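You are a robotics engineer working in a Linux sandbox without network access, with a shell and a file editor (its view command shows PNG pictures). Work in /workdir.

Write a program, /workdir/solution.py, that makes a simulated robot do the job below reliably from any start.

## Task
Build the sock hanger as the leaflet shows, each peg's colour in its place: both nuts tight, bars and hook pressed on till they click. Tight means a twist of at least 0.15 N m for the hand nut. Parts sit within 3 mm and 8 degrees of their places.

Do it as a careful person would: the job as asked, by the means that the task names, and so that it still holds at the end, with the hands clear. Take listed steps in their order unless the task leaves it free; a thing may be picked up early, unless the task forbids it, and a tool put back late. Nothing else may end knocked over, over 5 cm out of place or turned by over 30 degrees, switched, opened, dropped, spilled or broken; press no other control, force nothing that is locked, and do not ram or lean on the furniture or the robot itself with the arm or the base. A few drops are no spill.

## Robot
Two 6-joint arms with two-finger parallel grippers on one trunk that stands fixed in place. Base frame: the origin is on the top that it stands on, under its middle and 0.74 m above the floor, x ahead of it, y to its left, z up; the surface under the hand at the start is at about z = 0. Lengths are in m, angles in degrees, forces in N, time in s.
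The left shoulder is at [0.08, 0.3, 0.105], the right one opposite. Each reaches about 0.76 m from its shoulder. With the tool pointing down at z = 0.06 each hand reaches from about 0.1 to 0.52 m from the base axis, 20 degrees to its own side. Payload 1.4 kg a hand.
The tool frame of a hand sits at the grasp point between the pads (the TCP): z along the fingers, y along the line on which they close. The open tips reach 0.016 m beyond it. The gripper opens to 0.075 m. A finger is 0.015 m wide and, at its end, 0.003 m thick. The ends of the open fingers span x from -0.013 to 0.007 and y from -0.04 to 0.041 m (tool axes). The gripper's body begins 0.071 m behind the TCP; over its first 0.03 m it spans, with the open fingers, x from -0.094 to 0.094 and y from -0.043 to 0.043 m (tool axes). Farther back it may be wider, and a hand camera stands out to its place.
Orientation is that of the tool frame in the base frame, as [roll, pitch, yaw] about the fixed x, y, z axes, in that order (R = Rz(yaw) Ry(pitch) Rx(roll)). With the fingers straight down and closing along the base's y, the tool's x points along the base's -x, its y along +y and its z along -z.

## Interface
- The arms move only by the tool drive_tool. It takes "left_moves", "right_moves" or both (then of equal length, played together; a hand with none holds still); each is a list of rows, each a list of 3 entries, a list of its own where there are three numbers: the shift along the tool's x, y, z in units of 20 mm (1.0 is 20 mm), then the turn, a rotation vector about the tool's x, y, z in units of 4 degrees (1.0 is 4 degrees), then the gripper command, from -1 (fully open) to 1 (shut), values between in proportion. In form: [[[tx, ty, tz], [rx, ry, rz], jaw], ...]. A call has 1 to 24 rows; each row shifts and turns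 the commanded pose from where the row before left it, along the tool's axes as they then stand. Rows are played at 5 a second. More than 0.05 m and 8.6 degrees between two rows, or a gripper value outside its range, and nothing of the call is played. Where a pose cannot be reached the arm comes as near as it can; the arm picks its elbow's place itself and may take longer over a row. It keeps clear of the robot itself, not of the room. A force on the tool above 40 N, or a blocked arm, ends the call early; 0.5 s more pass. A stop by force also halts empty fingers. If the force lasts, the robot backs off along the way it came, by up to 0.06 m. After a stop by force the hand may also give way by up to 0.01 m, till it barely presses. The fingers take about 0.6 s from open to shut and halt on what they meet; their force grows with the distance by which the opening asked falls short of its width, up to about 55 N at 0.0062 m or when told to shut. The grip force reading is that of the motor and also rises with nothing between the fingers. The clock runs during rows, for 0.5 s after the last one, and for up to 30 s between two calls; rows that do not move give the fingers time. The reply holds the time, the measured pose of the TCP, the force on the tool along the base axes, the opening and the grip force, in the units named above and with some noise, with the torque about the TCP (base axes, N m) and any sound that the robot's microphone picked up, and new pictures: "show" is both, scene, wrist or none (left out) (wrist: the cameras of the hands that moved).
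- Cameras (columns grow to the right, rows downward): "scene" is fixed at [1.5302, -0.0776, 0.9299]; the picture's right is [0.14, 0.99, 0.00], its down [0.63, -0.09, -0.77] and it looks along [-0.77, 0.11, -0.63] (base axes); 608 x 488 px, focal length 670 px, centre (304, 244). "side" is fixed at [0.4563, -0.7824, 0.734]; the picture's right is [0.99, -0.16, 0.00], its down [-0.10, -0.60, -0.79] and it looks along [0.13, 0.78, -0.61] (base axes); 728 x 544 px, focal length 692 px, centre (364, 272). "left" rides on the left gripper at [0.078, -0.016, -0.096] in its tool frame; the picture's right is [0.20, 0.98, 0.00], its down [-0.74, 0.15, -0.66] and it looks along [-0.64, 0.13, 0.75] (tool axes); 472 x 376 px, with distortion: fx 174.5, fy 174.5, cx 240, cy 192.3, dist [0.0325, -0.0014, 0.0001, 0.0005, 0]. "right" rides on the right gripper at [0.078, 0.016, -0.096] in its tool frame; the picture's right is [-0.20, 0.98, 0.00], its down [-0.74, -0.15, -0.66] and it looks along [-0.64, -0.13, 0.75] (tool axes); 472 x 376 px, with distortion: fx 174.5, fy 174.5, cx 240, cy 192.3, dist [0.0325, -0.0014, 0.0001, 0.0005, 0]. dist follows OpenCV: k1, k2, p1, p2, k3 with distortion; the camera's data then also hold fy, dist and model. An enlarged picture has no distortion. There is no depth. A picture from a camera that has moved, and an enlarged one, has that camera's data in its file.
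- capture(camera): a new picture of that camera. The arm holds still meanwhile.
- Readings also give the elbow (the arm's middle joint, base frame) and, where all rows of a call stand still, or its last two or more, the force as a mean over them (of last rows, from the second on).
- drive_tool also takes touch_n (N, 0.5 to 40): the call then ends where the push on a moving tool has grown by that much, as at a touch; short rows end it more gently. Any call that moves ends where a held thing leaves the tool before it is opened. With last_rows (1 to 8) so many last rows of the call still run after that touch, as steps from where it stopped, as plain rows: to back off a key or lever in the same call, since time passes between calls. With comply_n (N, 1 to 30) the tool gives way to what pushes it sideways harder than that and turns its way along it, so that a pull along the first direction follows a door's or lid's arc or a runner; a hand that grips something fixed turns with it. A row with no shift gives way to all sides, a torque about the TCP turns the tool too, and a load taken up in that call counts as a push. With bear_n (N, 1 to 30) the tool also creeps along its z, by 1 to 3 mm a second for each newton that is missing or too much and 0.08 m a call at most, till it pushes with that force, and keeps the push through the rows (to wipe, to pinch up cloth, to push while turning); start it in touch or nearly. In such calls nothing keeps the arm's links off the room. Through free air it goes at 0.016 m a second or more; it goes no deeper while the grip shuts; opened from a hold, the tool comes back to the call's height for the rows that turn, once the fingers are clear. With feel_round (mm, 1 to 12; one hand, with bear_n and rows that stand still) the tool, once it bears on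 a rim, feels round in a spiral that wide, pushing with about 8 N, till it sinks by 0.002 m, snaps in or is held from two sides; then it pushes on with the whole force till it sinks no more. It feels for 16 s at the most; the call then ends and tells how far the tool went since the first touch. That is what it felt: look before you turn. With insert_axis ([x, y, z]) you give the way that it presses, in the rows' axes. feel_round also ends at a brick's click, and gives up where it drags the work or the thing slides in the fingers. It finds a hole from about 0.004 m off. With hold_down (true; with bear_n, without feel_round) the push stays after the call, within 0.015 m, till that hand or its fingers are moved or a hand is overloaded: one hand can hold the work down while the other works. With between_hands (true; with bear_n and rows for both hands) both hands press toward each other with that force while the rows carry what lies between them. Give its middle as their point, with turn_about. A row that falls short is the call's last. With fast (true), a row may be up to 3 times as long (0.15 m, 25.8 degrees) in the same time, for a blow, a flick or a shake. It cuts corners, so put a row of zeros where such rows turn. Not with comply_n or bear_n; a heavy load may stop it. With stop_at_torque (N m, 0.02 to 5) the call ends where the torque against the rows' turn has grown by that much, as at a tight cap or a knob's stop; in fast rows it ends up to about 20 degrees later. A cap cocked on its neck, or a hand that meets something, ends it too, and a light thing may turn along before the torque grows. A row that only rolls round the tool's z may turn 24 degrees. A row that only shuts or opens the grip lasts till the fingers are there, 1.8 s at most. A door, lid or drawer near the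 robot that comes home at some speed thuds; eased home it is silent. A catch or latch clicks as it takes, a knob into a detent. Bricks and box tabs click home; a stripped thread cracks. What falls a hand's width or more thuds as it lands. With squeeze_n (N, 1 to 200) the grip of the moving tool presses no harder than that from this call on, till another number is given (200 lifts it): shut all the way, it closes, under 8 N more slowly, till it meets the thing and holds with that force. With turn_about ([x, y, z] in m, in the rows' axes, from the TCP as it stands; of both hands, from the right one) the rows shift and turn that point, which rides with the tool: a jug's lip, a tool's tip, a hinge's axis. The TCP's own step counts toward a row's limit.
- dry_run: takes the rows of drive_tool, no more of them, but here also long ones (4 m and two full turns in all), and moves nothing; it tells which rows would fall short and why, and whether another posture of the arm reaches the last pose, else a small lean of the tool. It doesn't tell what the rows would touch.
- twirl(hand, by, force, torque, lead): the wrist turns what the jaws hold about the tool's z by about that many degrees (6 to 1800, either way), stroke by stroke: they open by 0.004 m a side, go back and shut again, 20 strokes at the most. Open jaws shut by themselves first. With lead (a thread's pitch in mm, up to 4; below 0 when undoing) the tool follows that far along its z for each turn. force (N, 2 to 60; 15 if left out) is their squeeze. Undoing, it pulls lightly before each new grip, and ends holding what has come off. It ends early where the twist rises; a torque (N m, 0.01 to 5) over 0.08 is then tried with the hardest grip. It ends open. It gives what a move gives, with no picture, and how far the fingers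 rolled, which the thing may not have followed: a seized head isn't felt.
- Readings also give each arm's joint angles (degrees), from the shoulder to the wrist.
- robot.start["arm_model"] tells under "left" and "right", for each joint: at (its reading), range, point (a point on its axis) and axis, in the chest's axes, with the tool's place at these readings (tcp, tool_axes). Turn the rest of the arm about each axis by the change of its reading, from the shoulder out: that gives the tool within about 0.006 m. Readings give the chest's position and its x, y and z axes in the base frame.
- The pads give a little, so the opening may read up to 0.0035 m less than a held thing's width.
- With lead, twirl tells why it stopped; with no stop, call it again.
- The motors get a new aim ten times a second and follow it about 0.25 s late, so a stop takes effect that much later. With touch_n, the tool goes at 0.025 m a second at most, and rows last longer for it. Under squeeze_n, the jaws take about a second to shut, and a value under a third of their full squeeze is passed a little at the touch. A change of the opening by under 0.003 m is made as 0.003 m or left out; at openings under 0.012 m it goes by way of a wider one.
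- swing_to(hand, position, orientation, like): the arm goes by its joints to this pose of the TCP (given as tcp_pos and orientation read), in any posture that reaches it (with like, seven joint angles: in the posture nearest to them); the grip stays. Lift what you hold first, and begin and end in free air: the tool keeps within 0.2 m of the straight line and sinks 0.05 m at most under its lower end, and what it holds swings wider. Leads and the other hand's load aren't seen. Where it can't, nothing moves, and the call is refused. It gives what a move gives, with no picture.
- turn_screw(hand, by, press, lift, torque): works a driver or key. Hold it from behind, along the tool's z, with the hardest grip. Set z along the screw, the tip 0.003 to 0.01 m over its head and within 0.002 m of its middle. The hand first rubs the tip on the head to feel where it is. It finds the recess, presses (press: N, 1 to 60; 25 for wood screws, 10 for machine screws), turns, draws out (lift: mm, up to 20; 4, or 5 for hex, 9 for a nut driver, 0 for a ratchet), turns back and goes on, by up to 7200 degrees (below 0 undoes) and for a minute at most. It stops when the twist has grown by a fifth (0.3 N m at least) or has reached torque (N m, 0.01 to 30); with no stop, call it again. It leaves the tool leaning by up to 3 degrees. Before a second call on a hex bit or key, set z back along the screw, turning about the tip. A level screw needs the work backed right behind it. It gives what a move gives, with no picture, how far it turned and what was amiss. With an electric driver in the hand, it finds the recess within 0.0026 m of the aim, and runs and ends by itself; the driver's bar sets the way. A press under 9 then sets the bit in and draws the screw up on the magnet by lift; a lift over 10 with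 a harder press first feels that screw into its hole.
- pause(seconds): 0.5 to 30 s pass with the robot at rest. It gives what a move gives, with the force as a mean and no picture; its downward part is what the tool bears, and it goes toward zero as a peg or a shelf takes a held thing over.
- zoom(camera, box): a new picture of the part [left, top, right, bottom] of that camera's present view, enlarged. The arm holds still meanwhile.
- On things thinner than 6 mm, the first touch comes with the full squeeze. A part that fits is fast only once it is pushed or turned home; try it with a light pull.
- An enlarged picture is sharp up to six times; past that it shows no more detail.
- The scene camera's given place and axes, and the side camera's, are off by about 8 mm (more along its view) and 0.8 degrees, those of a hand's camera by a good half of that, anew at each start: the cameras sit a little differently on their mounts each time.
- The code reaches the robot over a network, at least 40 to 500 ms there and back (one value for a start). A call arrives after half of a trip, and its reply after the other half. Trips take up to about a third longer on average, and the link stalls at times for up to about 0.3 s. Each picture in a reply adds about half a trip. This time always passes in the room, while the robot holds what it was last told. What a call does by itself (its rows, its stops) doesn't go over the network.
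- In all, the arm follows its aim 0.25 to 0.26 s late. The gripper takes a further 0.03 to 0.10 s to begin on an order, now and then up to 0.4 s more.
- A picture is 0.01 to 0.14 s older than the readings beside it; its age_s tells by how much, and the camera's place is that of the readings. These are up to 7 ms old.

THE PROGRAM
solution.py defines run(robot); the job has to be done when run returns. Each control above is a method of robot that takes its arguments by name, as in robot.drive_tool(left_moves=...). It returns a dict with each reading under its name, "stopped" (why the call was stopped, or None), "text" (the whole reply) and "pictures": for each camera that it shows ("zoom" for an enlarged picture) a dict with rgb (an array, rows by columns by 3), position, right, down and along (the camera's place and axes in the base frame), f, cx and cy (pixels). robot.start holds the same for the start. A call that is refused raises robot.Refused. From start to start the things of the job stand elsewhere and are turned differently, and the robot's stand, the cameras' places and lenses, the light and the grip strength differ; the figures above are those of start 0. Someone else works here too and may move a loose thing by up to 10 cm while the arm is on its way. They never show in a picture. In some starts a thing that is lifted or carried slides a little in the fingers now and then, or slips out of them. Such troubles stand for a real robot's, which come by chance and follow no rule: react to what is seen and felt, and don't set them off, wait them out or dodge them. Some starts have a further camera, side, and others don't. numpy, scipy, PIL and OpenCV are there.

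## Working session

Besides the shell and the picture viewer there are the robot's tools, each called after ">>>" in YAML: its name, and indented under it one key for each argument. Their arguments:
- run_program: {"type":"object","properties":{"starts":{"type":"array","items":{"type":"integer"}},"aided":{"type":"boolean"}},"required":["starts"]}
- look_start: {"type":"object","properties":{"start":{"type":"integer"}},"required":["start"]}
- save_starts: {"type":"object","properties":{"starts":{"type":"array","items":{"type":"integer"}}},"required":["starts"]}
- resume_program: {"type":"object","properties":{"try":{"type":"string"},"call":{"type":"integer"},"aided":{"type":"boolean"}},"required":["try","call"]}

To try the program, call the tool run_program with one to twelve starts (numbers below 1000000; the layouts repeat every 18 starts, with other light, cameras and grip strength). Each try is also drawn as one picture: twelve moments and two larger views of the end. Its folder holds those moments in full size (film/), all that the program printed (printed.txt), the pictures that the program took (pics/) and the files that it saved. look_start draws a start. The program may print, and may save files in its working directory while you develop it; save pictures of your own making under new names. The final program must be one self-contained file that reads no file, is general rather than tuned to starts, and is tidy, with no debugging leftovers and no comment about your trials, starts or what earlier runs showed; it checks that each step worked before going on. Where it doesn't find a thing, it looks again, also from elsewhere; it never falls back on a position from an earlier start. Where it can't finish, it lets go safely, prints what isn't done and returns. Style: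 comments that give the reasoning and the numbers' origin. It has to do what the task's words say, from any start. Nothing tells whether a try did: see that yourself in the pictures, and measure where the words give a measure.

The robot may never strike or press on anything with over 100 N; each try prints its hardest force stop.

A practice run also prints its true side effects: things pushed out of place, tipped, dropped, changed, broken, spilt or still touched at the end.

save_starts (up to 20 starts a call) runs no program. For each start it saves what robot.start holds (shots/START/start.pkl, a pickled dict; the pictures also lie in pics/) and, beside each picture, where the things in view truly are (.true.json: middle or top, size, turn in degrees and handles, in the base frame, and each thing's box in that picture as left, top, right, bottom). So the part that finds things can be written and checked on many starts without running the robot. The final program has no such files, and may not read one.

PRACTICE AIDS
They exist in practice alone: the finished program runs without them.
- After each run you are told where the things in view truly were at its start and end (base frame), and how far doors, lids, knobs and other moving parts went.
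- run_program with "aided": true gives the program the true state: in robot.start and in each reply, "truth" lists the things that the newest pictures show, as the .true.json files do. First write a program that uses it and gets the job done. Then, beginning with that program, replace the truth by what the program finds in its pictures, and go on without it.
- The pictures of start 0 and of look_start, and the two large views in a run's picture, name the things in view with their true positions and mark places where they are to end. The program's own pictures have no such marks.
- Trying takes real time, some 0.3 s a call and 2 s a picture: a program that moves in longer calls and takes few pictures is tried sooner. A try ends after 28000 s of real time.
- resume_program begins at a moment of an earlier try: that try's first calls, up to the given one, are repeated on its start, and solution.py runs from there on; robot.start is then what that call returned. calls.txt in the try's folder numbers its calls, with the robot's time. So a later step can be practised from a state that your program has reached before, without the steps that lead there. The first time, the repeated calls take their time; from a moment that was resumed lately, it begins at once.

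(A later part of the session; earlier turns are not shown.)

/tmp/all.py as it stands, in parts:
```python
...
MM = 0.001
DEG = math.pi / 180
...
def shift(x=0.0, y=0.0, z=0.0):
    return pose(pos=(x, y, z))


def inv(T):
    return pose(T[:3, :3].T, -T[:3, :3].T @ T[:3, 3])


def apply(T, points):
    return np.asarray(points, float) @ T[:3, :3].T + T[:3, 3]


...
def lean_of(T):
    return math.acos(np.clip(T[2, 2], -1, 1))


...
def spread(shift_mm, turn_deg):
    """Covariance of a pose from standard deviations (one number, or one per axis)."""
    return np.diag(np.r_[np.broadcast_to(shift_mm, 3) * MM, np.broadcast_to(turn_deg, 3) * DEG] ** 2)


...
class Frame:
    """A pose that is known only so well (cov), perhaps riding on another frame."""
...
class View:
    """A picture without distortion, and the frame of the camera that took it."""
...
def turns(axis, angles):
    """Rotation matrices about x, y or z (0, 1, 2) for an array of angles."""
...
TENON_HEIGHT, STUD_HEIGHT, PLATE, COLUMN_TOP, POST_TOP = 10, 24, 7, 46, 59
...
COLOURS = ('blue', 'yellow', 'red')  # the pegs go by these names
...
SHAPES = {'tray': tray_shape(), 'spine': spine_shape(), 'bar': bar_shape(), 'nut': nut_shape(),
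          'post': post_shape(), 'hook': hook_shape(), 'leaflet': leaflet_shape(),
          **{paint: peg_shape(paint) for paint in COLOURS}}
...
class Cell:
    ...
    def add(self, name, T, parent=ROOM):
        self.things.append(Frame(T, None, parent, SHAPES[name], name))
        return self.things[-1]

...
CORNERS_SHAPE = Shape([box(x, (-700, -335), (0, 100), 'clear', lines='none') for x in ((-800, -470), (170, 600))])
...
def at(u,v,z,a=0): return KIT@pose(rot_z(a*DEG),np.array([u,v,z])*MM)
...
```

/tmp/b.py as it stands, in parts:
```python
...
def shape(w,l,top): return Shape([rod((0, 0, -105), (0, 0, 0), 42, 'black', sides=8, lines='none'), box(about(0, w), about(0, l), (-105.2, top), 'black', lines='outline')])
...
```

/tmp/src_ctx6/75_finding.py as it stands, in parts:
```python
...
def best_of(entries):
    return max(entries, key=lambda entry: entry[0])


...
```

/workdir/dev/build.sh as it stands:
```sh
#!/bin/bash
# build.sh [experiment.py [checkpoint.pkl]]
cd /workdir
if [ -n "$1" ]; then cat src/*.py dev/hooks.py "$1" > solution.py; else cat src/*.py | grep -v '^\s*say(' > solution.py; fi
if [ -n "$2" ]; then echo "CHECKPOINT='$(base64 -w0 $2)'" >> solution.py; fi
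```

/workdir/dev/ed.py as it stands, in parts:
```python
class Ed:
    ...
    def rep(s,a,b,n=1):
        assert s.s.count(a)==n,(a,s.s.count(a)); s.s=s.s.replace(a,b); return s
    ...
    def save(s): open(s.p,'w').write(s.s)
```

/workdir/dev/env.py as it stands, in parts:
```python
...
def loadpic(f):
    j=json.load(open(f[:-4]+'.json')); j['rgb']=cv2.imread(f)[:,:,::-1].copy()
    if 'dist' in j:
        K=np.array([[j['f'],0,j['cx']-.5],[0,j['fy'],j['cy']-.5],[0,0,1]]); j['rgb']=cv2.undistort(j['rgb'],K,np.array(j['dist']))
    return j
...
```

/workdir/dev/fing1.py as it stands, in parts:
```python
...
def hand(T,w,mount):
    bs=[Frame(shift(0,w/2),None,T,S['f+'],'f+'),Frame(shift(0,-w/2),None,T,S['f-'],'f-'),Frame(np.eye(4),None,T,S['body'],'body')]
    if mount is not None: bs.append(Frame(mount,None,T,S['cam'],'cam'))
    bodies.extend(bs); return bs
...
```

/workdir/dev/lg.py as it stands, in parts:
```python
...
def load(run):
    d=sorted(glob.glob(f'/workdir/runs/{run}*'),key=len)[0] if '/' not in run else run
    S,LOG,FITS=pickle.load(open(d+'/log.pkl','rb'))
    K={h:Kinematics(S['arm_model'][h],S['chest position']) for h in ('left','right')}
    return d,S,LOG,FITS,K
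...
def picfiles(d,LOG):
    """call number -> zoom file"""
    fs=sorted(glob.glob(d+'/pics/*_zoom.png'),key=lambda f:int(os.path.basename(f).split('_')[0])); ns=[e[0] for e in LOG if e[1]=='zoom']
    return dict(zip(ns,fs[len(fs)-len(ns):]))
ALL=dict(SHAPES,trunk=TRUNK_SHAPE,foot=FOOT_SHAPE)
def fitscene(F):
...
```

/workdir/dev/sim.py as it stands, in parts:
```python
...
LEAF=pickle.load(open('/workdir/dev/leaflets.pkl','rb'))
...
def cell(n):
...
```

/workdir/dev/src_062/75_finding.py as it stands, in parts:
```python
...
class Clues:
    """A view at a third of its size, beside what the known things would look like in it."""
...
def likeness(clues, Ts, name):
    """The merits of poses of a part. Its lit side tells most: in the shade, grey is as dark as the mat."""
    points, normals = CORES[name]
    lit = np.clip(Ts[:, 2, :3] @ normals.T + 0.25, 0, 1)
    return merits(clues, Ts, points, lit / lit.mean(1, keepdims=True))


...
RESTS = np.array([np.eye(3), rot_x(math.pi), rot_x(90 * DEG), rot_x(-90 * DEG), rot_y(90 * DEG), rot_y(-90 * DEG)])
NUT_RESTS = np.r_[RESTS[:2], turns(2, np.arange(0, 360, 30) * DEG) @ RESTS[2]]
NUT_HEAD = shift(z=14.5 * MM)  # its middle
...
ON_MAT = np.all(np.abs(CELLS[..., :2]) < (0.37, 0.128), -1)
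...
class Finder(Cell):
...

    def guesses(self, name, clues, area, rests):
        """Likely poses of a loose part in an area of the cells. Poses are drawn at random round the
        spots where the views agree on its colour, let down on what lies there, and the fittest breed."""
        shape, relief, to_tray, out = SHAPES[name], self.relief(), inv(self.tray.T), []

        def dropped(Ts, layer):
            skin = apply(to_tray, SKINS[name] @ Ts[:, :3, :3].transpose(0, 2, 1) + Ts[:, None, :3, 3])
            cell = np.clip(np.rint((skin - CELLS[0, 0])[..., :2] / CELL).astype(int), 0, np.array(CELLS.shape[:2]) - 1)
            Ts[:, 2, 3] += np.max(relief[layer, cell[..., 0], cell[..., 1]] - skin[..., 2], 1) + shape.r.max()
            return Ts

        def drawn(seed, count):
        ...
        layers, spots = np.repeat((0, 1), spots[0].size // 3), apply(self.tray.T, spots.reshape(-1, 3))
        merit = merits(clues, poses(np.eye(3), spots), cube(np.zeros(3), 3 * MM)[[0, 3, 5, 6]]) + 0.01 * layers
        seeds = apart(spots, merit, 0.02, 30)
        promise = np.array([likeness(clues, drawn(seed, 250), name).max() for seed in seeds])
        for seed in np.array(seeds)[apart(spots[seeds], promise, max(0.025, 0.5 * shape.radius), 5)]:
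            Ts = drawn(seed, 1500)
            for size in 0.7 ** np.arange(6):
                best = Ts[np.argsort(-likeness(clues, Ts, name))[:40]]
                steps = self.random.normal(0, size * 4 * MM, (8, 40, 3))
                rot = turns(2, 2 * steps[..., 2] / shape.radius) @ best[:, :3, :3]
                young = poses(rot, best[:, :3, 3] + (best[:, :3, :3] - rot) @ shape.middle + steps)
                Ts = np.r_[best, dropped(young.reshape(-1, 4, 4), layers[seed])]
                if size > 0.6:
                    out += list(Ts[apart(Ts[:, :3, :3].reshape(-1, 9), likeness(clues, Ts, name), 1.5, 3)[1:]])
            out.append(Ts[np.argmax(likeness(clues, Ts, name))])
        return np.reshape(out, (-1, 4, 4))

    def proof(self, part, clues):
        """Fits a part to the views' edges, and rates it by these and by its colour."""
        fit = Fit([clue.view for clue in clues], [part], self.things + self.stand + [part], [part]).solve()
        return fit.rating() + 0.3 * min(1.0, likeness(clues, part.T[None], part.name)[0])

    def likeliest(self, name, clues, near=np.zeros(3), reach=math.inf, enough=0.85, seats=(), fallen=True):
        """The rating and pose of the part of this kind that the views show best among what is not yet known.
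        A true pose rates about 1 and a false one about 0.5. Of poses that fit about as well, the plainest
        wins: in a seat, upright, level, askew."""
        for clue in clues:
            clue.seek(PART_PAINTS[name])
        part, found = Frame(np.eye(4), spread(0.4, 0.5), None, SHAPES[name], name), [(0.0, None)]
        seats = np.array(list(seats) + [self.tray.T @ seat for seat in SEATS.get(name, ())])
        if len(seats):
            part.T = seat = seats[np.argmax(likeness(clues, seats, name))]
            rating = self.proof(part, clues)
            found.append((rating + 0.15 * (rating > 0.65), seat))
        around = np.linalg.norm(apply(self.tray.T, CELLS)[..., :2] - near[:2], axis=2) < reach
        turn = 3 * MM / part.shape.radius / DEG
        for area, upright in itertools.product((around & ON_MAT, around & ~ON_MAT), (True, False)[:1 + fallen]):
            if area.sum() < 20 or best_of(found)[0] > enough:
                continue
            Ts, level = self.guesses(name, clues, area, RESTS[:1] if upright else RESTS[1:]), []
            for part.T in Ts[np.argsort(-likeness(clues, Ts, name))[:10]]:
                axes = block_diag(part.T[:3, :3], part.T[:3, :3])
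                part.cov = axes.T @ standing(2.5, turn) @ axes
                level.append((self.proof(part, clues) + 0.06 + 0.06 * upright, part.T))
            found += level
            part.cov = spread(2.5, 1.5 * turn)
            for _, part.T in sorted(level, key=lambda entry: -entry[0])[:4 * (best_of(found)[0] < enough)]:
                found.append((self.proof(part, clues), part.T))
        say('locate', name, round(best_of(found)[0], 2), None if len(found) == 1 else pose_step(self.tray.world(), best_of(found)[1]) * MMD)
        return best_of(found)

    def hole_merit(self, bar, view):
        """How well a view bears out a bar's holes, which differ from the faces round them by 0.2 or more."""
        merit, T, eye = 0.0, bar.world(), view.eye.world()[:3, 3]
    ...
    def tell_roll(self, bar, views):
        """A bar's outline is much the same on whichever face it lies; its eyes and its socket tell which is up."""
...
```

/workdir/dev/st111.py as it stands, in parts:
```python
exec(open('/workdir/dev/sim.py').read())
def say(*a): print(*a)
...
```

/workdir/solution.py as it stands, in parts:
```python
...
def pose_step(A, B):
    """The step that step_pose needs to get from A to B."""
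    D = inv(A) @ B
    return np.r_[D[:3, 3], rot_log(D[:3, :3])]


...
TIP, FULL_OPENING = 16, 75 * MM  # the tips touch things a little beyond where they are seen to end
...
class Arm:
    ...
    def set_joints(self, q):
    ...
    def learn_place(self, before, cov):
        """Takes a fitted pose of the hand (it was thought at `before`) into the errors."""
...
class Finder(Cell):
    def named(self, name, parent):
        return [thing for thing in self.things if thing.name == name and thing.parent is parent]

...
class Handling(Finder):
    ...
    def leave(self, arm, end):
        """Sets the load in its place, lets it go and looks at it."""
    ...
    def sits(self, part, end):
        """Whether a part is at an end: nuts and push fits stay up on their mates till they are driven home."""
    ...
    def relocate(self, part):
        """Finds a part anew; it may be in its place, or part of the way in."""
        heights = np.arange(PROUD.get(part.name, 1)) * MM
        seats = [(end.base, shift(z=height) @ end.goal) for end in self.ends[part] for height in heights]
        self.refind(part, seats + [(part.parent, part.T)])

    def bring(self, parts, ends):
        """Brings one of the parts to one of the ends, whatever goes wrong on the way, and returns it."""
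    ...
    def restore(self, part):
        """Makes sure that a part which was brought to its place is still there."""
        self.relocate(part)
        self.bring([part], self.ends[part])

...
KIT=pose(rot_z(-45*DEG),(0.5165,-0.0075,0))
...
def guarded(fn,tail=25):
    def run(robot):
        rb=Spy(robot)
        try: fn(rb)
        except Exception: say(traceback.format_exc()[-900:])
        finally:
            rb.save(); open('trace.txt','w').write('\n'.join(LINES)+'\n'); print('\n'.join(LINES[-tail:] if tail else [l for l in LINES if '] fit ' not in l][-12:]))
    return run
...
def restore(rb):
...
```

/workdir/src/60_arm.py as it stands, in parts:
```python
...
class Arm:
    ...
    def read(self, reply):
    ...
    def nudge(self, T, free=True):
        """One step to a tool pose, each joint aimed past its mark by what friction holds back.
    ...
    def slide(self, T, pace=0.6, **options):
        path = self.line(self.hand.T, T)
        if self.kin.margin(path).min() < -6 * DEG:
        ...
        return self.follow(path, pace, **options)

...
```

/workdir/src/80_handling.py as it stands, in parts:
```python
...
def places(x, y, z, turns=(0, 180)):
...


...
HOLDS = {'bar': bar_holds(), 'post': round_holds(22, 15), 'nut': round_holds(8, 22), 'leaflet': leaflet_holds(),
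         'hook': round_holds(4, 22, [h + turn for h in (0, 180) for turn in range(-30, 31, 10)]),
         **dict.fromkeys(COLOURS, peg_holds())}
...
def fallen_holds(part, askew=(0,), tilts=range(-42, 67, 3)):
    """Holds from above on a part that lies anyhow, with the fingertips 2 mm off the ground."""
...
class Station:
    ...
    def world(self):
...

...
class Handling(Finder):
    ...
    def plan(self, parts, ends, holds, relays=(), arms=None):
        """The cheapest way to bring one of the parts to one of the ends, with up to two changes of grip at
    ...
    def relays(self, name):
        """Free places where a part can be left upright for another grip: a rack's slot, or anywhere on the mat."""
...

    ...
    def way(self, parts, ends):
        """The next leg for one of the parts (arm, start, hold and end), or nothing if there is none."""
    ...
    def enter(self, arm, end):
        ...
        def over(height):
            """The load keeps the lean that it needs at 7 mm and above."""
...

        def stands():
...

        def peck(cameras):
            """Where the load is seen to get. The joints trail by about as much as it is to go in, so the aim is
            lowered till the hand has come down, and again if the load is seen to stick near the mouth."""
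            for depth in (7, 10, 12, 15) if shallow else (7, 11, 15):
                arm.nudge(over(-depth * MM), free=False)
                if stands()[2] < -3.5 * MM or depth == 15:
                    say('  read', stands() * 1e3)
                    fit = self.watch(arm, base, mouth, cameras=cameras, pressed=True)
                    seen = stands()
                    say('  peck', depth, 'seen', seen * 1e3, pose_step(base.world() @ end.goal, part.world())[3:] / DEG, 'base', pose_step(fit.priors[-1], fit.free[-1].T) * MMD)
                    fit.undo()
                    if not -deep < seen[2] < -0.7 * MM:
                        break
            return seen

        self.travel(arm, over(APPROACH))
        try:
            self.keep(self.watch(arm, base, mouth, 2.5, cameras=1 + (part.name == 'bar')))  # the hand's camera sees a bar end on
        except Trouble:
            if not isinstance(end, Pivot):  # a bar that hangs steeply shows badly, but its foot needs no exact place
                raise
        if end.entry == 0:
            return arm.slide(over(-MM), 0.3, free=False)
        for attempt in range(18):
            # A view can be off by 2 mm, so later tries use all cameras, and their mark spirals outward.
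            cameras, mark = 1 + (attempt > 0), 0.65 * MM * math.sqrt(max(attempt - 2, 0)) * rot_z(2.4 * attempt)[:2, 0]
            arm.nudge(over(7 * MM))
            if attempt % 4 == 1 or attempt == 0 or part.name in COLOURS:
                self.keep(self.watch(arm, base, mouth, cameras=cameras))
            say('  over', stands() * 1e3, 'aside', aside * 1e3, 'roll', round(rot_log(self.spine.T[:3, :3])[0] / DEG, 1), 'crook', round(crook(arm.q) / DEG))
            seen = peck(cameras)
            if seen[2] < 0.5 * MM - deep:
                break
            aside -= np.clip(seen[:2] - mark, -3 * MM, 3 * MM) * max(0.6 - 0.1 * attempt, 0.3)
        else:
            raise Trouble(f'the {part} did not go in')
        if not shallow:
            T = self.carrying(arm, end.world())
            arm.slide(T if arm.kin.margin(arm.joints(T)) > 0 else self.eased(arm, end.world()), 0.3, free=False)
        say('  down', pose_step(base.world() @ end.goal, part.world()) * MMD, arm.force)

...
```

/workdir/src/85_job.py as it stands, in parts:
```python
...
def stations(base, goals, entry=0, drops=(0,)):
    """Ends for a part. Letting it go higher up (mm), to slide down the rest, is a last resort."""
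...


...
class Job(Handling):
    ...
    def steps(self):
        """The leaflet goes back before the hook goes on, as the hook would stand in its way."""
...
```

```bash
cd /workdir
python3 - <<'E'
import sys; sys.path.insert(0,'/workdir/dev')
from ed import Ed
e=Ed('src/80_handling.py')
e.rep('''        def peck(cameras):
''','''        def beside(at):
            """Whether the load is below the mouth but farther aside than its play and a view's error allow."""
            return at[2] < 0 and np.hypot(*at[:2]) > (7 if part.name in COLOURS else 4) * MM

        def peck(cameras):
''')
e.rep('''        for attempt in range(18):
''','''        seen = stands()
        for attempt in range(18):
''')
e.rep('''            arm.nudge(over(7 * MM))
            if attempt % 4 == 1 or attempt == 0 or part.name in COLOURS:
''','''            if beside(seen):  # on the straight way to the mouth it would catch
                arm.slide(shift(z=0.01 - seen[2]) @ arm.hand.T, 0.3, free=False)
            arm.nudge(over(7 * MM))
            if attempt % 4 == 1 or attempt == 0 or part.name in COLOURS or beside(seen):
''')
e.rep('''            if seen[2] < 0.5 * MM - deep:
''','''            if seen[2] < 0.5 * MM - deep and not beside(seen):
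''')
e.save()
E
cat dev/sim.py | head -30; cat dev/st111.py | head -40; python3 - <<'E'
import pickle
S,LOG,F=pickle.load(open('/workdir/runs/065_start127/log.pkl','rb'))
for n,name,kw,r,note in LOG:
    if n in(190,191,192,197):
        print(n,name,[t for t in r.get('truth') or [] if 'bar' in t['name']][:4])
print([ (i,f['n'],[v[0] for v in f['views']]) for i,f in enumerate(F) if 197<=f['n']<=216 and f['free'][0][0]!='bar'])
E
```

```text
"""Offline cell with the known layout, no robot."""
exec(open('/workdir/dev/env.py').read())
LEAF=pickle.load(open('/workdir/dev/leaflets.pkl','rb'))
ROW=[['blue','yellow','yellow','blue','blue'],['yellow','red','blue','yellow','red']]
def kp(u,v,z,heading,tilt,roll=0): return KIT@pose(pointing(heading*DEG,tilt*DEG,roll*DEG),np.array([u,v,z])*MM)
class R0:
    class Refused(Exception): pass
def cell(n):
    r=R0(); r.start=pickle.load(open(f'/workdir/shots/{n}/start.pkl','rb')); c=(globals().get("Job") or Handling)(r)
    c.tray=c.add('tray',KIT.copy()); c.spine=c.add('spine',at(0,0,88))
    for i in range(4): c.add('bar',at(222.7+41*i,0,20))
    for r in (0,1):
        for i in range(5): c.add(ROW[r][i],at(RACK_ROWS[r],46*(i-2),76))
    c.add('nut',at(30,100,8)); c.add('nut',at(-30,100,8)); c.add('post',at(-335.3,55,8,90)); c.add('hook',at(-335.2,-85,8))
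    for t in c.things[1:]: t.T=inv(KIT)@t.T; t.parent=c.tray
    v=LEAF[n%18]; c.leaflet=c.add('leaflet',(v if isinstance(v,np.ndarray) else v[0]).copy())
    for a in c.arms: put(a,c.HOME[a.side])
    return c
def put(a,q,w=None):
    q=a.joints(q) if np.ndim(q)==2 else q
    a.q=a.reading_for(q); a.q=a.reading_for(q); a.place()
    if w is not None:
        a.width=w
        for f,s in zip(a.fingers,(-1,1)): f.T=shift(y=s*w/2)
def who(c,a,q,w,load=None):
    S=c.scene(); g0=c.gaps(a,q[None],w,ignore=S,load=load,reach=.03).min(); out={'own':round(g0*1e3,1)} if g0<.0299 else {}
    for b in S:
        g=c.gaps(a,q[None],w,ignore=[x for x in S if x is not b],load=load,reach=.03).min()
        if g<g0-1e-6: out[b.name+str(S.index(b))]=round(g*1e3,1)
    return {k:float(v) for k,v in out.items()}
exec(open('/workdir/dev/sim.py').read())
def say(*a): print(*a)
d='/workdir/runs/058_start111'
calls=[l.split() for l in open(d+'/calls.txt')]
z=[int(c[0]) for c in calls if c[3]=='zoom']
fs=sorted(glob.glob(d+'/pics/*_zoom.png'),key=lambda f:int(os.path.basename(f).split('_')[0]))
pf=dict(zip(z,fs[len(fs)-len(z):]))
c=cell(3); c.things.remove(c.leaflet)
for b,x in zip(c.named('bar',c.tray),(-135,-80,80,135)): b.parent=c.spine; b.T=shift(x*MM)
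p=c.named('post',c.tray)[0]; p.parent=c.spine; p.T=np.eye(4)
nuts=c.named('nut',c.tray); nuts[0].T=pose(pos=(.03,.1,.008)); c.things.remove(nuts[1])
c.tray.T=pose(rot_z(-45.5*DEG),(0.519,-0.014,0))
V={}
for n in (385,386,387,388,389,390,392,393,396,397,399,381,382,434,435,436,437,440,442):
    pic=loadpic(pf[n]); hand=pic['position'][2]<.5
    eye=Frame(camera_pose(pic),spread(8,3) if hand else spread((8,8,14),.8))
    v=View(pic,eye); f=Fit([v],c.kit(),c.things,[eye]).solve(8 if hand else 3); V[n]=(pic,eye.T)
    print(n,hand,round(pic['f']),'%.2f/%d'%f.support())
pickle.dump(V,open('/workdir/dev/st111.pkl','wb'))
190 zoom [{'name': 'cross bar', 'centre': [0.572, -0.131, 0.07], 'size': [0.019, 0.189, 0.014], 'yaw': 142.0, 'tilt': 36, 'foot_top_z': [0.008, 0.132]}, {'name': 'cross bar', 'centre': [0.575, -0.062, 0.097], 'size': [0.019, 0.189, 0.014], 'yaw': 136.0, 'tilt': 7, 'foot_top_z': [0.079, 0.115]}, {'name': 'cross bar', 'centre': [0.461, 0.051, 0.097], 'size': [0.019, 0.189, 0.014], 'yaw': 135.0, 'tilt': 7, 'foot_top_z': [0.079, 0.115]}, {'name': 'cross bar', 'centre': [0.423, 0.089, 0.097], 'size': [0.019, 0.189, 0.014], 'yaw': 135.0, 'tilt': 7, 'foot_top_z': [0.079, 0.115]}]
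191 drive_tool [{'name': 'cross bar', 'centre': [0.572, -0.131, 0.07], 'size': [0.019, 0.189, 0.014], 'yaw': 142.0, 'tilt': 36, 'foot_top_z': [0.008, 0.132]}, {'name': 'cross bar', 'centre': [0.575, -0.062, 0.097], 'size': [0.019, 0.189, 0.014], 'yaw': 136.0, 'tilt': 7, 'foot_top_z': [0.079, 0.115]}, {'name': 'cross bar', 'centre': [0.461, 0.051, 0.097], 'size': [0.019, 0.189, 0.014], 'yaw': 135.0, 'tilt': 7, 'foot_top_z': [0.079, 0.115]}, {'name': 'cross bar', 'centre': [0.423, 0.089, 0.097], 'size': [0.019, 0.189, 0.014], 'yaw': 135.0, 'tilt': 7, 'foot_top_z': [0.079, 0.115]}]
192 drive_tool [{'name': 'cross bar', 'centre': [0.572, -0.131, 0.07], 'size': [0.019, 0.189, 0.014], 'yaw': 142.0, 'tilt': 36, 'foot_top_z': [0.008, 0.132]}, {'name': 'cross bar', 'centre': [0.575, -0.062, 0.097], 'size': [0.019, 0.189, 0.014], 'yaw': 136.0, 'tilt': 7, 'foot_top_z': [0.079, 0.115]}, {'name': 'cross bar', 'centre': [0.461, 0.051, 0.097], 'size': [0.019, 0.189, 0.014], 'yaw': 135.0, 'tilt': 7, 'foot_top_z': [0.079, 0.115]}, {'name': 'cross bar', 'centre': [0.423, 0.089, 0.097], 'size': [0.019, 0.189, 0.014], 'yaw': 135.0, 'tilt': 7, 'foot_top_z': [0.079, 0.115]}]
197 zoom [{'name': 'cross bar', 'centre': [0.572, -0.131, 0.07], 'size': [0.019, 0.189, 0.014], 'yaw': 142.0, 'tilt': 36, 'foot_top_z': [0.008, 0.132]}, {'name': 'cross bar', 'centre': [0.575, -0.062, 0.097], 'size': [0.019, 0.189, 0.014], 'yaw': 136.0, 'tilt': 7, 'foot_top_z': [0.079, 0.115]}, {'name': 'cross bar', 'centre': [0.461, 0.051, 0.097], 'size': [0.019, 0.189, 0.014], 'yaw': 135.0, 'tilt': 7, 'foot_top_z': [0.079, 0.115]}, {'name': 'cross bar', 'centre': [0.423, 0.089, 0.097], 'size': [0.019, 0.189, 0.014], 'yaw': 135.0, 'tilt': 7, 'foot_top_z': [0.079, 0.115]}]
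[(178, 197, [197]), (179, 198, [198]), (237, 201, [200, 201]), (295, 202, [202]), (296, 203, [203]), (354, 206, [205, 206]), (412, 207, [207]), (413, 208, [208]), (471, 214, [212, 214])]
```

```bash
cd /workdir; python3 - <<'E'
import sys; sys.path.insert(0,'/workdir/dev')
from ed import Ed
e=Ed('src/75_finding.py')
e.rep('''NUT_RESTS = np.r_''','''SLANTS = (turns(0, np.arange(10, 51, 5) * DEG)[:, None] @ turns(1, np.arange(-30, 46, 15) * DEG)).reshape(-1, 3, 3)
NUT_RESTS = np.r_''')
e.rep('''    def guesses(self, name, clues, area, rests):
        """Likely poses of a loose part in an area of the cells. Poses are drawn at random round the
        spots where the views agree on its colour, let down on what lies there, and the fittest breed."""
''','''    def guesses(self, name, clues, area, rests, rocking=0.0):
        """Likely poses of a loose part in an area of the cells. Poses are drawn at random round the
        spots where the views agree on its colour, let down on what lies there, and the fittest breed."""
''')
e.rep('''                steps = self.random.normal(0, size * 4 * MM, (8, 40, 3))
                rot = turns(2, 2 * steps[..., 2] / shape.radius) @ best[:, :3, :3]
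''','''                steps, pitch = self.random.normal(0, size * 4 * MM, (8, 40, 3)), self.random.normal(0, size * rocking, (8, 40))
                rot = turns(2, 2 * steps[..., 2] / shape.radius) @ best[:, :3, :3] @ turns(0, pitch)
''')
e.rep('''                found.append((self.proof(part, clues), part.T))
        say(''','''                found.append((self.proof(part, clues), part.T))
        if name == 'bar' and fallen and best_of(found)[0] < 0.85 and np.sum(around & ON_MAT) > 20:  # it may lean on the spine
            Ts, part.cov = self.guesses(name, clues, around & ON_MAT, SLANTS, 4 * DEG), spread(3, (3, 12, 3))
            for part.T in Ts[np.argsort(-likeness(clues, Ts, name))[:10]]:
                found.append((self.proof(part, clues), part.T))
        say(''')
e.save()
E
cat dev/env.py | head; cat > dev/lean.py <<'E'
exec(open('/workdir/dev/lg.py').read())
import time
def say(*a): print(*a)
d,S,LOG,FF,K=load('065_start127'); pf=picfiles(d,LOG)
c=cell(127%18); c.things.remove(c.leaflet)
def setup(F):
    sc=fitscene(F); T={}
    for b in sc: T.setdefault(b.name,[]).append(b.T)
    c.tray.T=T['tray'][0]; c.spine.T=inv(c.tray.T)@T['spine'][0]
    c.things=[t for t in c.things if t.name!='bar']
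    for X in T['bar'][:3]: c.add('bar',inv(c.spine.world())@X,c.spine)
def clues_of(i,last=False):
    F=FF[i]; out=[]
    for call,pic,E in F['views'][-1:]:
        v=View(loadpic(pf[call]),Frame(E)); v.shades=[b for b in fitscene(F) if b.name in('finger','palm','link')]
        out.append(Clues(v,c.things+c.stand))
    return out
starts=[i for i,F in enumerate(FF) if F['free'][0][0]!='bar' and len(F['free'])==2 and F['free'][1][0]=='spine' and F['n']>195]
print(starts[:12])
last=at(135,0,50)[:3,3]
for i0 in (178,starts[8],starts[16]):
    setup(FF[i0+1]); cl=clues_of(i0)+clues_of(i0+1)
    t=time.time(); r,T=c.likeliest('bar',cl,near=last,reach=.2,enough=1.1); print('  fixed',r,apply(T,SHAPES['bar'].middle),lean_of(T)/DEG,round(time.time()-t))
    j=next(k for k in range(i0+2,len(FF)) if FF[k]['free'][0][0] in('left','right'))
    cl+=clues_of(j)
    t=time.time(); r,T=c.likeliest('bar',cl,near=last,reach=.2,enough=1.1); print('  +hand',r,apply(T,SHAPES['bar'].middle),lean_of(T)/DEG,round(time.time()-t))
    bar=Frame(inv(c.tray.T)@T,None,c.tray,SHAPES['bar'],'bar'); c.tell_roll(bar,[k.view for k in cl]); print('  lean',lean_of(bar.T)/DEG,apply(bar.world(),bar.shape.middle))
c.things.append(bar); ends=stations(c.spine,places(135,0,0),TENON_HEIGHT,[3]); c.leaflet_home=LEAF[1] if isinstance(LEAF[1],np.ndarray) else LEAF[1][0]
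t=time.time(); print(c.way([bar],ends),time.time()-t)
pickle.dump(bar.T,open('/tmp/leanT.pkl','wb'))
E
export OMP_NUM_THREADS=1 OPENBLAS_NUM_THREADS=1; timeout 550 python3 dev/lean.py
```

```text
import sys,os,json,glob,pickle,time,itertools
SRC=sorted(glob.glob('/workdir/src/*.py'))
for _f in SRC: exec(compile(open(_f).read(),_f,'exec'))
np.set_printoptions(precision=2,suppress=True,linewidth=190)
sys.path.insert(0,'/workdir/dev')
from montage import montage
KIT=pose(rot_z(-45*DEG),(0.5165,-0.0075,0))
def at(u,v,z,a=0): return KIT@pose(rot_z(a*DEG),np.array([u,v,z])*MM)
def loadpic(f):
    j=json.load(open(f[:-4]+'.json')); j['rgb']=cv2.imread(f)[:,:,::-1].copy()
[178, 179, 295, 296, 412, 413, 552, 553, 669, 670, 786, 787]Traceback (most recent call last):
  File "/workdir/dev/lean.py", line 22, in <module>
    setup(FF[i0+1]); cl=clues_of(i0)+clues_of(i0+1)
    ~~~~~^^^^^^^^^^
  File "/workdir/dev/lean.py", line 7, in setup
    sc=fitscene(F); T={}
  File "<string>", line 19, in fitscene
KeyError: 'corners'
```

```bash
cd /workdir; sed -i "s/^ALL=dict(SHAPES,trunk=TRUNK_SHAPE,foot=FOOT_SHAPE)/ALL=dict(SHAPES,trunk=TRUNK_SHAPE,foot=FOOT_SHAPE,corners=CORNERS_SHAPE)/" dev/lg.py; export OMP_NUM_THREADS=1 OPENBLAS_NUM_THREADS=1; timeout 550 python3 dev/lean.py
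```

```text
[178, 179, 295, 296, 412, 413, 552, 553, 669, 670, 786, 787]
locate bar 1.08 [126.66 -45.19  65.53  34.94  13.1   14.18]
  fixed 1.0803468208092486 [ 0.58 -0.13  0.07] 37.23048359996669 9
locate bar 1.16 [127.01 -44.3   64.38  36.53  -4.02   8.58]
  +hand 1.1608695652173913 [ 0.57 -0.13  0.07] 36.71952670251712 11
roll [9.45 2.46 8.24 1.56]
  lean 36.71484923181319 [ 0.57 -0.13  0.07]
locate bar 1.2 [127.03 -44.34  64.49  36.54  -2.3    9.01]
  fixed 1.2 [ 0.57 -0.13  0.07] 36.58342857757821 9
locate bar 1.21 [127.06 -44.33  64.29  36.63  -3.06   8.75]
  +hand 1.212087912087912 [ 0.57 -0.13  0.07] 36.72306069759133 9
roll [10.9   2.25  7.92  1.62]
  lean 36.71660897707994 [ 0.57 -0.13  0.07]
locate bar 1.22 [127.06 -44.35  64.48  36.56  -2.39   8.98]
  fixed 1.2157894736842105 [ 0.57 -0.13  0.07] 36.60273595248184 9
locate bar 1.22 [126.98 -44.31  64.23  36.64  -2.74   8.85]
  +hand 1.215129151291513 [ 0.57 -0.13  0.07] 36.7068027927501 10
roll [10.87  2.33  7.93  1.69]
  lean 36.700380983377514 [ 0.57 -0.13  0.07]
Traceback (most recent call last):
  File "/workdir/dev/lean.py", line 29, in <module>
    t=time.time(); print(c.way([bar],ends),time.time()-t)
                         ~~~~~^^^^^^^^^^^^
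  File "/workdir/src/80_handling.py", line 364, in way
    way = self.righting(part, ends)
  File "/workdir/src/80_handling.py", line 351, in righting
    way = min(way, self.plan([part], self.spots(part.name, T[:3, :3], 70, 2 * MM)[::-7], holds), key=lambda way: way[0])
                   ~~~~~~~~~^^^^^^^^^^^^^^^^^^^^^^^^^^^^^^^^^^^^^^^^^^^^^^^^^^^^^^^^^^^^^^^^^^^
  File "/workdir/src/80_handling.py", line 290, in plan
    say('plan', parts[0].name, round(total, 1), len(sure), [(grips[g][0].side, (pose_step(self.tray.T, stations[i].world())[:3] * 1e3).round().tolist(), tilt(inv(KIT) @ stations[i].world() @ grips[g][1].T)[:2], round(crook(grips[g][0].joints(shift(z=stations[i].rise) @ stations[i].world() @ (grips[g][1].reach if stations[i].part else grips[g][1].T))) / DEG)) for i, g in way])
                                                                                                                                                         ^^^^
NameError: name 'tilt' is not defined
```

```bash
cd /workdir; cat > dev/lean2.py <<'E'
exec(open('/workdir/dev/lg.py').read())
import time
def say(*a): print(*a)
def tilt(T): return round(math.degrees(math.acos(-T[2,2]))),round(math.degrees(math.atan2(T[1,2],T[0,2]))),(apply(T,(.006,0,.016))*1e3).round()
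d,S,LOG,FF,K=load('065_start127')
c=cell(127%18); c.leaflet_home=c.leaflet.T; c.things.remove(c.leaflet)
sc=fitscene(FF[179]); T={}
for b in sc: T.setdefault(b.name,[]).append(b.T)
c.tray.T=T['tray'][0]; c.spine.T=inv(c.tray.T)@T['spine'][0]
c.stand.insert(0, Frame(c.tray.T.copy(), shape=CORNERS_SHAPE, name='corners'))
c.things=[t for t in c.things if t.name!='bar']
for X in T['bar'][:3]: c.add('bar',inv(c.spine.world())@X,c.spine)
bar=c.add('bar',pickle.load(open('/tmp/leanT.pkl','rb')),c.tray)
ends=stations(c.spine,places(135,0,0),TENON_HEIGHT,[3])
t=time.time(); print(len(c.way([bar],ends)),time.time()-t)
print('as upright'); t=time.time(); w=c.plan([bar],ends,HOLDS['bar']); print(w[0],time.time()-t)
w=c.plan([bar],ends,HOLDS['bar'],c.relays('bar')); print(w[0],time.time()-t)
print('fallen'); w=c.plan([bar],ends,fallen_holds(bar)); print(w[0])
w=c.plan([bar],ends+c.relays('bar'),fallen_holds(bar)); print(w[0])
E
export OMP_NUM_THREADS=1 OPENBLAS_NUM_THREADS=1; timeout 550 python3 dev/lean2.py
```

```text
Traceback (most recent call last):
  File "/workdir/dev/lean2.py", line 13, in <module>
    bar=c.add('bar',pickle.load(open('/tmp/leanT.pkl','rb')),c.tray)
                                ~~~~^^^^^^^^^^^^^^^^^^^^^^^
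FileNotFoundError: [Errno 2] No such file or directory: '/tmp/leanT.pkl'
```

```bash
cd /workdir; sed -i "s#pickle.load(open('/tmp/leanT.pkl','rb'))#step_pose(np.eye(4),np.r_[np.array([126.98,-44.31,64.23])*MM,np.array([36.64,-2.74,8.85])*DEG])#" dev/lean2.py; export OMP_NUM_THREADS=1 OPENBLAS_NUM_THREADS=1; timeout 550 python3 dev/lean2.py
```

```text
plan bar 76.3 64 [('right', [127.0, -44.0, 64.0], (54, 94), 88), ('right', [3.0, -305.0, 58.0], (54, 106), 131)]
4 44.829476833343506
as upright
inf 0.00940084457397461
inf 24.674469470977783
fallen
inf
inf
```

```bash
cd /workdir; python3 - <<'E'
exec(open('/workdir/dev/lg.py').read())
d,S,LOG,FF,K=load('065_start127')
def pack(i):
    F=FF[i]; T={}
    for name,X,_,_ in F['bodies']: T.setdefault(name,[]).append(np.round(X,5).tolist())
    q,H,M,w=F['arms']['right']
    return dict(tray=T['tray'][0],spine=T['spine'][0],bars=T['bar'],q=q.tolist(),hand=H.tolist())
st={176:pack(158),192:pack(161)}
for k in st: print(k,[ (apply(inv(KIT),np.array(b)[:3,3])*1e3).round() for b in st[k]['bars']])
open('/workdir/dev/e39.py','w').write('STATE='+repr(st)+'''
# resumes 065_start127 with the 4th bar in the hand (176) or leaning on the spine (192)
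def main(rb):
    c=restore(rb); left,right=c.arms
    held=rb.start['right_grip_width']<0.025; s=STATE[176 if held else 192]; rb.n=176 if held else 192
    c.tray.T=np.array(s['tray']); c.spine.T=inv(c.tray.T)@np.array(s['spine'])
    bars=c.named('bar',c.tray)
    for b,X,x in zip(bars,s['bars'],(-135,-80,80,135)):
        b.parent=c.spine if x<100 or not held else c.tray; b.T=inv(b.parent.world())@np.array(X); c.ends[b]=stations(c.spine,places(x,0,0),TENON_HEIGHT,[3])
    right.set_joints(np.array(s['q'])); before=right.hand.T; right.hand.T=np.array(s['hand']); right.learn_place(before,spread(0.7,0.2))
    for a in c.arms: a.heard=''; a.aim=None; a.read(rb.start); a.jaw=1.0 if held and a is right else 1-2*a.width/FULL_OPENING
    bar=bars[3]
    if held:
        holds_=[h for h in HOLDS['bar'] if abs(h.T[1,3])>0.08]
        T=inv(bar.world())@shift(z=-0.0105)@right.hand.T
        hold=min(holds_,key=lambda h:np.linalg.norm(pose_step(h.reach,T)*MMD))
        bar.T=inv(hold.T); bar.parent=right.hand; right.load=bar; right.held=right.width; right.taken=bar.T
        end=min(c.ends[bar],key=lambda e:np.linalg.norm(pose_step(e.world(),bar.world())[3:]))
        try: c.leave(right,end)
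        except Trouble as t: say('TROUBLE',t)
        say('summary',c.sits(bar,end))
    else:
        c.relocate(bar); c.bring([bar],c.ends[bar]); say('summary done')
run=guarded(main,0)
''')
E
dev/build.sh dev/e39.py runs/065_start127/cp_parked.pkl; python3 -c "compile(open('solution.py').read(),'s','exec')"
```

```text
176 [array([-133.,    3.,   89.]), array([-78.,   2.,  90.]), array([82.,  2., 90.]), array([348.,   2.,  20.])]
192 [array([-134.,    5.,   90.]), array([-79.,   4.,  90.]), array([82.,  3., 88.]), array([127., -10.,  89.])]
```

>>> resume_program:
  try: "065_start127"
  call: 176

```text
start 127: the program ran to its end; ended at 242 s after 18 calls; force stops 0; side effects: none; picture: runs/066_start127/film.png
truly, at the start (base frame, m): hanging peg middle [0.387, 0.187, 0.055], turned 135.0 degrees; hanging peg middle [0.29, 0.089, 0.055], turned 135.0 degrees; hanging peg middle [0.324, 0.185, 0.055], turned 135.0 degrees; hanging peg middle [0.42, 0.219, 0.055], turned 135.0 degrees; hanging peg middle [0.322, 0.122, 0.055], turned 135.0 degrees; hanging peg middle [0.356, 0.218, 0.055], turned 135.0 degrees; hanging peg middle [0.259, 0.12, 0.055], turned 135.0 degrees; hanging peg middle [0.355, 0.154, 0.055], turned 135.0 degrees; hanging peg middle [0.389, 0.25, 0.055], turned 135.0 degrees; hanging peg middle [0.291, 0.153, 0.055], turned 135.0 degrees; hanger post middle [0.318, 0.269, 0.038], turned -135.0 degrees; cross bar middle [0.761, -0.252, 0.027], turned 135.0 degrees; cross bar middle [0.732, -0.223, 0.027], turned 135.0 degrees; cross bar middle [0.703, -0.194, 0.027], turned 135.0 degrees; cross bar middle [0.674, -0.165, 0.027], turned 135.0 degrees; hand nut middle [0.608, 0.042, 0.019], turned 135.0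 degrees
truly, at the end (base frame, m): hanging peg middle [0.388, 0.187, 0.055], turned 135.0 degrees; hanging peg middle [0.291, 0.089, 0.055], turned 135.0 degrees; hanging peg middle [0.324, 0.185, 0.055], turned 135.0 degrees; hanging peg middle [0.421, 0.219, 0.055], turned 135.0 degrees; hanging peg middle [0.323, 0.122, 0.055], turned 136.0 degrees; hanging peg middle [0.357, 0.218, 0.055], turned 135.0 degrees; hanging peg middle [0.26, 0.12, 0.055], turned 135.0 degrees; hanging peg middle [0.356, 0.154, 0.055], turned 135.0 degrees; hanging peg middle [0.39, 0.25, 0.055], turned 135.0 degrees; hanging peg middle [0.292, 0.153, 0.055], turned 135.0 degrees; hanger post middle [0.318, 0.269, 0.038], turned -135.0 degrees; cross bar middle [0.613, -0.102, 0.096], turned 138.0 degrees; cross bar middle [0.574, -0.063, 0.096], turned 137.0 degrees; cross bar middle [0.46, 0.049, 0.096], turned 135.0 degrees; cross bar middle [0.421, 0.088, 0.096], turned 139.0 degrees; hand nut middle [0.608, 0.042, 0.019], turned 135.0 degrees
[184 236s]   over [-1.31 -0.33  4.07] aside [0. 0.] roll 0.3 crook 85
[185 238s]   read [-0.63  0.5  -5.  ]
[187 238s]   peck 7 seen [ 0.36  0.46 -3.96] [-0.34  0.25  0.08] base [-0.21 -0.11 -0.54 -0.08  0.02  0.03]
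[188 239s]   read [ -0.41   0.32 -10.6 ]
[190 239s]   peck 10 seen [ 0.39  0.27 -8.82] [ 0.04 -0.12 -0.05] base [-0.2  -0.07 -1.13  0.01  0.1   0.07]
[190 239s]   down [ 0.26 -0.47 -1.17  0.21 -0.25  0.06] [ 0.6 -0.3  0.8]
[194 242s] bar [ 0.    0.13  0.58  0.36 -1.14  2.7 ] spine [0.67 0.79 1.27 0.45 0.04 0.13]
[194 242s] summary True
```

```bash
cd /workdir; cut -c1-200 runs/066_start127/trace.txt; cut -c1-60 runs/066_start127/calls.txt | tail -19 | tr '\n' ';'
```

```text
[181 232s] fit 0 0.79/1370 right:3.7,1.2 cam:2.9,0.1 cam:0.8,0.0 bar:2.4,4.4(0.57/326) spine:0.9,0.2(0.90/340) cpu0.4
[181 232s] fit 1 0.79/1383 right:3.9,1.1 cam:3.6,0.2 cam:1.2,0.1 bar:2.3,3.8(0.60/334) spine:0.8,0.2(0.91/344) cpu0.4
[181 232s] fit 2 0.08/24 BAD[0.08] x3 right:0.1,0.0 cam:0.1,0.0 cam:0.1,0.0 bar:0.1,0.0(0.08/24) spine:0.0,0.0(0.00/0) cpu0.1
[181 232s] fit 3 0.80/1378 right:3.9,1.2 cam:3.4,0.2 cam:1.0,0.1 bar:0.9,2.7(0.62/329) spine:0.8,0.2(0.90/346) cpu0.3
[181 232s] fit 4 0.30/23 BAD[0.3] x3 right:0.0,0.0 cam:0.0,0.0 cam:0.0,0.0 bar:0.1,0.1(0.30/23) spine:0.0,0.0(0.00/0) cpu0.1
[181 232s] fit 5 0.82/1385 right:4.4,1.1 cam:3.4,0.2 cam:1.1,0.1 bar:6.4,5.1(0.68/344) spine:0.9,0.2(0.90/346) cpu0.3
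[181 232s] fit 6 0.22/41 BAD[0.22] x3 right:0.2,0.1 cam:0.1,0.0 cam:0.1,0.0 bar:0.2,0.1(0.22/41) spine:0.0,0.0(0.00/0) cpu0.1
[181 232s] fit 7 0.78/1383 right:3.9,1.2 cam:3.4,0.2 cam:1.1,0.1 bar:2.7,2.9(0.53/326) spine:0.9,0.2(0.90/348) cpu0.3
[181 232s] fit 8 0.08/24 BAD[0.08] x3 right:0.2,0.1 cam:0.4,0.0 cam:0.1,0.0 bar:0.3,0.3(0.08/24) spine:0.0,0.0(0.00/0) cpu0.1
[181 232s] fit 9 0.78/1373 right:3.7,1.2 cam:3.7,0.2 cam:1.3,0.1 bar:2.8,4.5(0.57/330) spine:0.7,0.2(0.90/342) cpu0.4
[181 232s] fit 10 0.26/42 BAD[0.26] x3 right:0.3,0.1 cam:0.5,0.0 cam:0.1,0.0 bar:0.4,0.3(0.26/42) spine:0.0,0.0(0.00/0) cpu0.1
[184 236s] fit 11 0.88/848 right:0.9,0.3 cam:0.4,0.0 bar:1.5,2.4(0.86/235) spine:0.7,0.1(0.85/262) cpu0.2
[184 236s]   over [-1.31 -0.33  4.07] aside [0. 0.] roll 0.3 crook 85
[185 238s]   read [-0.63  0.5  -5.  ]
[187 238s] fit 12 0.88/635 right:1.4,0.1 cam:0.3,0.0 bar:0.7,0.2(0.85/227) spine:0.6,0.1(0.89/254) cpu0.2
[187 238s]   peck 7 seen [ 0.36  0.46 -3.96] [-0.34  0.25  0.08] base [-0.21 -0.11 -0.54 -0.08  0.02  0.03]
[188 239s]   read [ -0.41   0.32 -10.6 ]
[190 239s] fit 13 0.87/628 right:1.4,0.3 cam:0.2,0.0 bar:1.1,0.3(0.89/231) spine:1.2,0.1(0.86/245) cpu0.2
[190 239s]   peck 10 seen [ 0.39  0.27 -8.82] [ 0.04 -0.12 -0.05] base [-0.2  -0.07 -1.13  0.01  0.1   0.07]
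[190 239s]   down [ 0.26 -0.47 -1.17  0.21 -0.25  0.06] [ 0.6 -0.3  0.8]
[194 242s] fit 14 0.93/945 right:2.3,0.3 cam:0.5,0.0 bar:0.6,2.9(0.98/193) spine:1.1,0.2(0.95/227) cpu0.3
[194 242s] bar [ 0.    0.13  0.58  0.36 -1.14  2.7 ] spine [0.67 0.79 1.27 0.45 0.04 0.13]
[194 242s] summary True
176 227.6 s drive_tool;177 228.6 s swing_to;178 231.6 s drive_tool;179 231.7 s zoom;180 231.9 s zoom;181 232.1 s zoom;182 236.1 s swing_to;183 236.2 s zoom;184 236.3 s zoom;185 237.5 s swing_to;186 237.6 s zoom;187 237.7 s zoom;188 238.8 s swing_to;189 238.9 s zoom;190 239.1 s zoom;191 240.4 s drive_tool;192 241.6 s drive_tool;193 241.8 s zoom;194 241.9 s zoom;
```

>>> resume_program:
  try: "065_start127"
  call: 192

```text
start 127: the program ran to its end; ended at 444 s after 111 calls; force stops 0; side effects: none; picture: runs/067_start127/film.png
truly, at the start (base frame, m): hanging peg middle [0.387, 0.187, 0.055], turned 135.0 degrees; hanging peg middle [0.29, 0.089, 0.055], turned 135.0 degrees; hanging peg middle [0.324, 0.185, 0.055], turned 135.0 degrees; hanging peg middle [0.42, 0.219, 0.055], turned 135.0 degrees; hanging peg middle [0.322, 0.122, 0.055], turned 135.0 degrees; hanging peg middle [0.356, 0.218, 0.055], turned 135.0 degrees; hanging peg middle [0.259, 0.12, 0.055], turned 135.0 degrees; hanging peg middle [0.355, 0.154, 0.055], turned 135.0 degrees; hanging peg middle [0.389, 0.25, 0.055], turned 135.0 degrees; hanging peg middle [0.291, 0.153, 0.055], turned 135.0 degrees; hanger post middle [0.318, 0.269, 0.038], turned -135.0 degrees; cross bar middle [0.761, -0.252, 0.027], turned 135.0 degrees; cross bar middle [0.732, -0.223, 0.027], turned 135.0 degrees; cross bar middle [0.703, -0.194, 0.027], turned 135.0 degrees; cross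 bar middle [0.674, -0.165, 0.027], turned 135.0 degrees; hand nut middle [0.608, 0.042, 0.019], turned 135.0 degrees
truly, at the end (base frame, m): hanging peg middle [0.388, 0.187, 0.055], turned 135.0 degrees; hanging peg middle [0.291, 0.089, 0.055], turned 135.0 degrees; hanging peg middle [0.324, 0.185, 0.055], turned 134.0 degrees; hanging peg middle [0.421, 0.219, 0.055], turned 135.0 degrees; hanging peg middle [0.323, 0.122, 0.055], turned 136.0 degrees; hanging peg middle [0.357, 0.218, 0.055], turned 135.0 degrees; hanging peg middle [0.26, 0.12, 0.055], turned 135.0 degrees; hanging peg middle [0.356, 0.154, 0.055], turned 135.0 degrees; hanging peg middle [0.39, 0.25, 0.055], turned 135.0 degrees; hanging peg middle [0.292, 0.153, 0.055], turned 135.0 degrees; hanger post middle [0.318, 0.269, 0.038], turned -135.0 degrees; cross bar middle [0.612, -0.103, 0.096], turned 134.0 degrees; cross bar middle [0.573, -0.064, 0.096], turned 135.0 degrees; cross bar middle [0.46, 0.049, 0.096], turned 136.0 degrees; cross bar middle [0.421, 0.088, 0.096], turned 134.0 degrees; hand nut middle [0.608, 0.042, 0.019], turned 135.0 degrees
Trying again, as the bar is not where it was left.
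[270 396s] strays []
[272 396s] locate bar 1.13 [-109.36 -327.16    0.01    0.02   -0.02 -139.99]
[276 406s] locate bar 1.07 [-109.36 -327.16    0.01    0.02   -0.02 -139.99]
[278 406s] roll [14.76 -0.87 10.31  0.98]
[278 406s] plan bar 6.9 156 [('right', [-109.0, -327.0, 0.0], (50, 130), 134), ('right', [137.0, 2.0, 91.0], (45, 90), 39)]
[285 428s]   grip [-0.44 -0.1  -0.4 ]
[296 440s]   over [ 0.25 -0.01 -3.63] aside [0. 0.] roll -2.6 crook 51
[297 441s]   read [ 0.14  0.32 -9.05]
[299 441s]   peck 7 seen [ 0.32  0.4  -7.48] [1.21 0.93 0.61] base [-0.44 -0.14 -1.4   0.66  0.58 -0.25]
[299 441s]   down [ 0.3  -0.57  1.17  0.25 -0.09  0.31] [0.2 0.1 0.3]
[303 444s] bar [-0.28 -0.32  2.16 -2.34 -0.69  0.05] spine [ 0.05  0.46  0.7  -2.42  0.78 -0.6 ]
[303 444s] summary done
```

```bash
cd /workdir
cat > dev/firstlook.py <<'E'
exec(open('/workdir/dev/lg.py').read())
import re
rows=[]
for d in sorted(glob.glob('/workdir/runs/054_*')+glob.glob('/workdir/runs/06[0145]_*')):
    try: S,LOG,FF=pickle.load(open(d+'/log.pkl','rb'))
    except Exception: continue
    L=open(d+'/trace.txt').read().split('\n'); name=None; lastfit=None; seenfits=[]
    for l in L:
        m=re.match(r'\[(\d+) \d+s\] plan (\w+)',l)
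        if m: name=m[2]; seenfits=[]
        m=re.match(r'\[(\d+) \d+s\] fit (\d+) ',l)
        if m: seenfits.append(int(m[2]))
        if '  grip' in l: seenfits=[]
        if '  over [' in l and name=='bar' and seenfits:
            n0=FF[seenfits[0]]['n']; first=[i for i in seenfits if FF[i]['n']==n0]; F=FF[first[-1]]
            fr={n:T for n,T,_ in F['free']}
            if 'bar' in fr and 'spine' in fr:
                p=apply(inv(fr['spine']),fr['bar'][:3,3])*1e3; H=F['arms']['right'][1]
                rows.append((round(np.linalg.norm(H[:3,3]-fr['bar'][:3,3])*1e3),round(p[0]),round(p[1]),round(p[2]-TENON_HEIGHT,1),os.path.basename(d)))
            name=None
r=np.array([x[:4] for x in rows])
for lo,hi in((0,45),(45,70),(70,200)):
    s=r[(r[:,0]>=lo)&(r[:,0]<hi)]
    for u in(-135,-80,80,135):
        t=s[abs(s[:,1]-u)<25]
        if len(t): print(lo,hi,u,len(t),'height pct',np.percentile(t[:,3],[0,10,50,90]),'n<1:',(t[:,3]<1).sum())
E
export OMP_NUM_THREADS=1 OPENBLAS_NUM_THREADS=1; timeout 550 python3 dev/firstlook.py
```

```text
0 45 -135 48 height pct [ 5.1   7.54 10.75 12.85] n<1: 0
0 45 -80 40 height pct [ 1.1   7.98 11.6  14.01] n<1: 0
70 200 -80 9 height pct [ 7.7   7.78 10.4  13.26] n<1: 0
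70 200 80 48 height pct [ 0.6   4.96 10.7  15.12] n<1: 1
70 200 135 48 height pct [-7.3   1.42  7.85 13.8 ] n<1: 4
```

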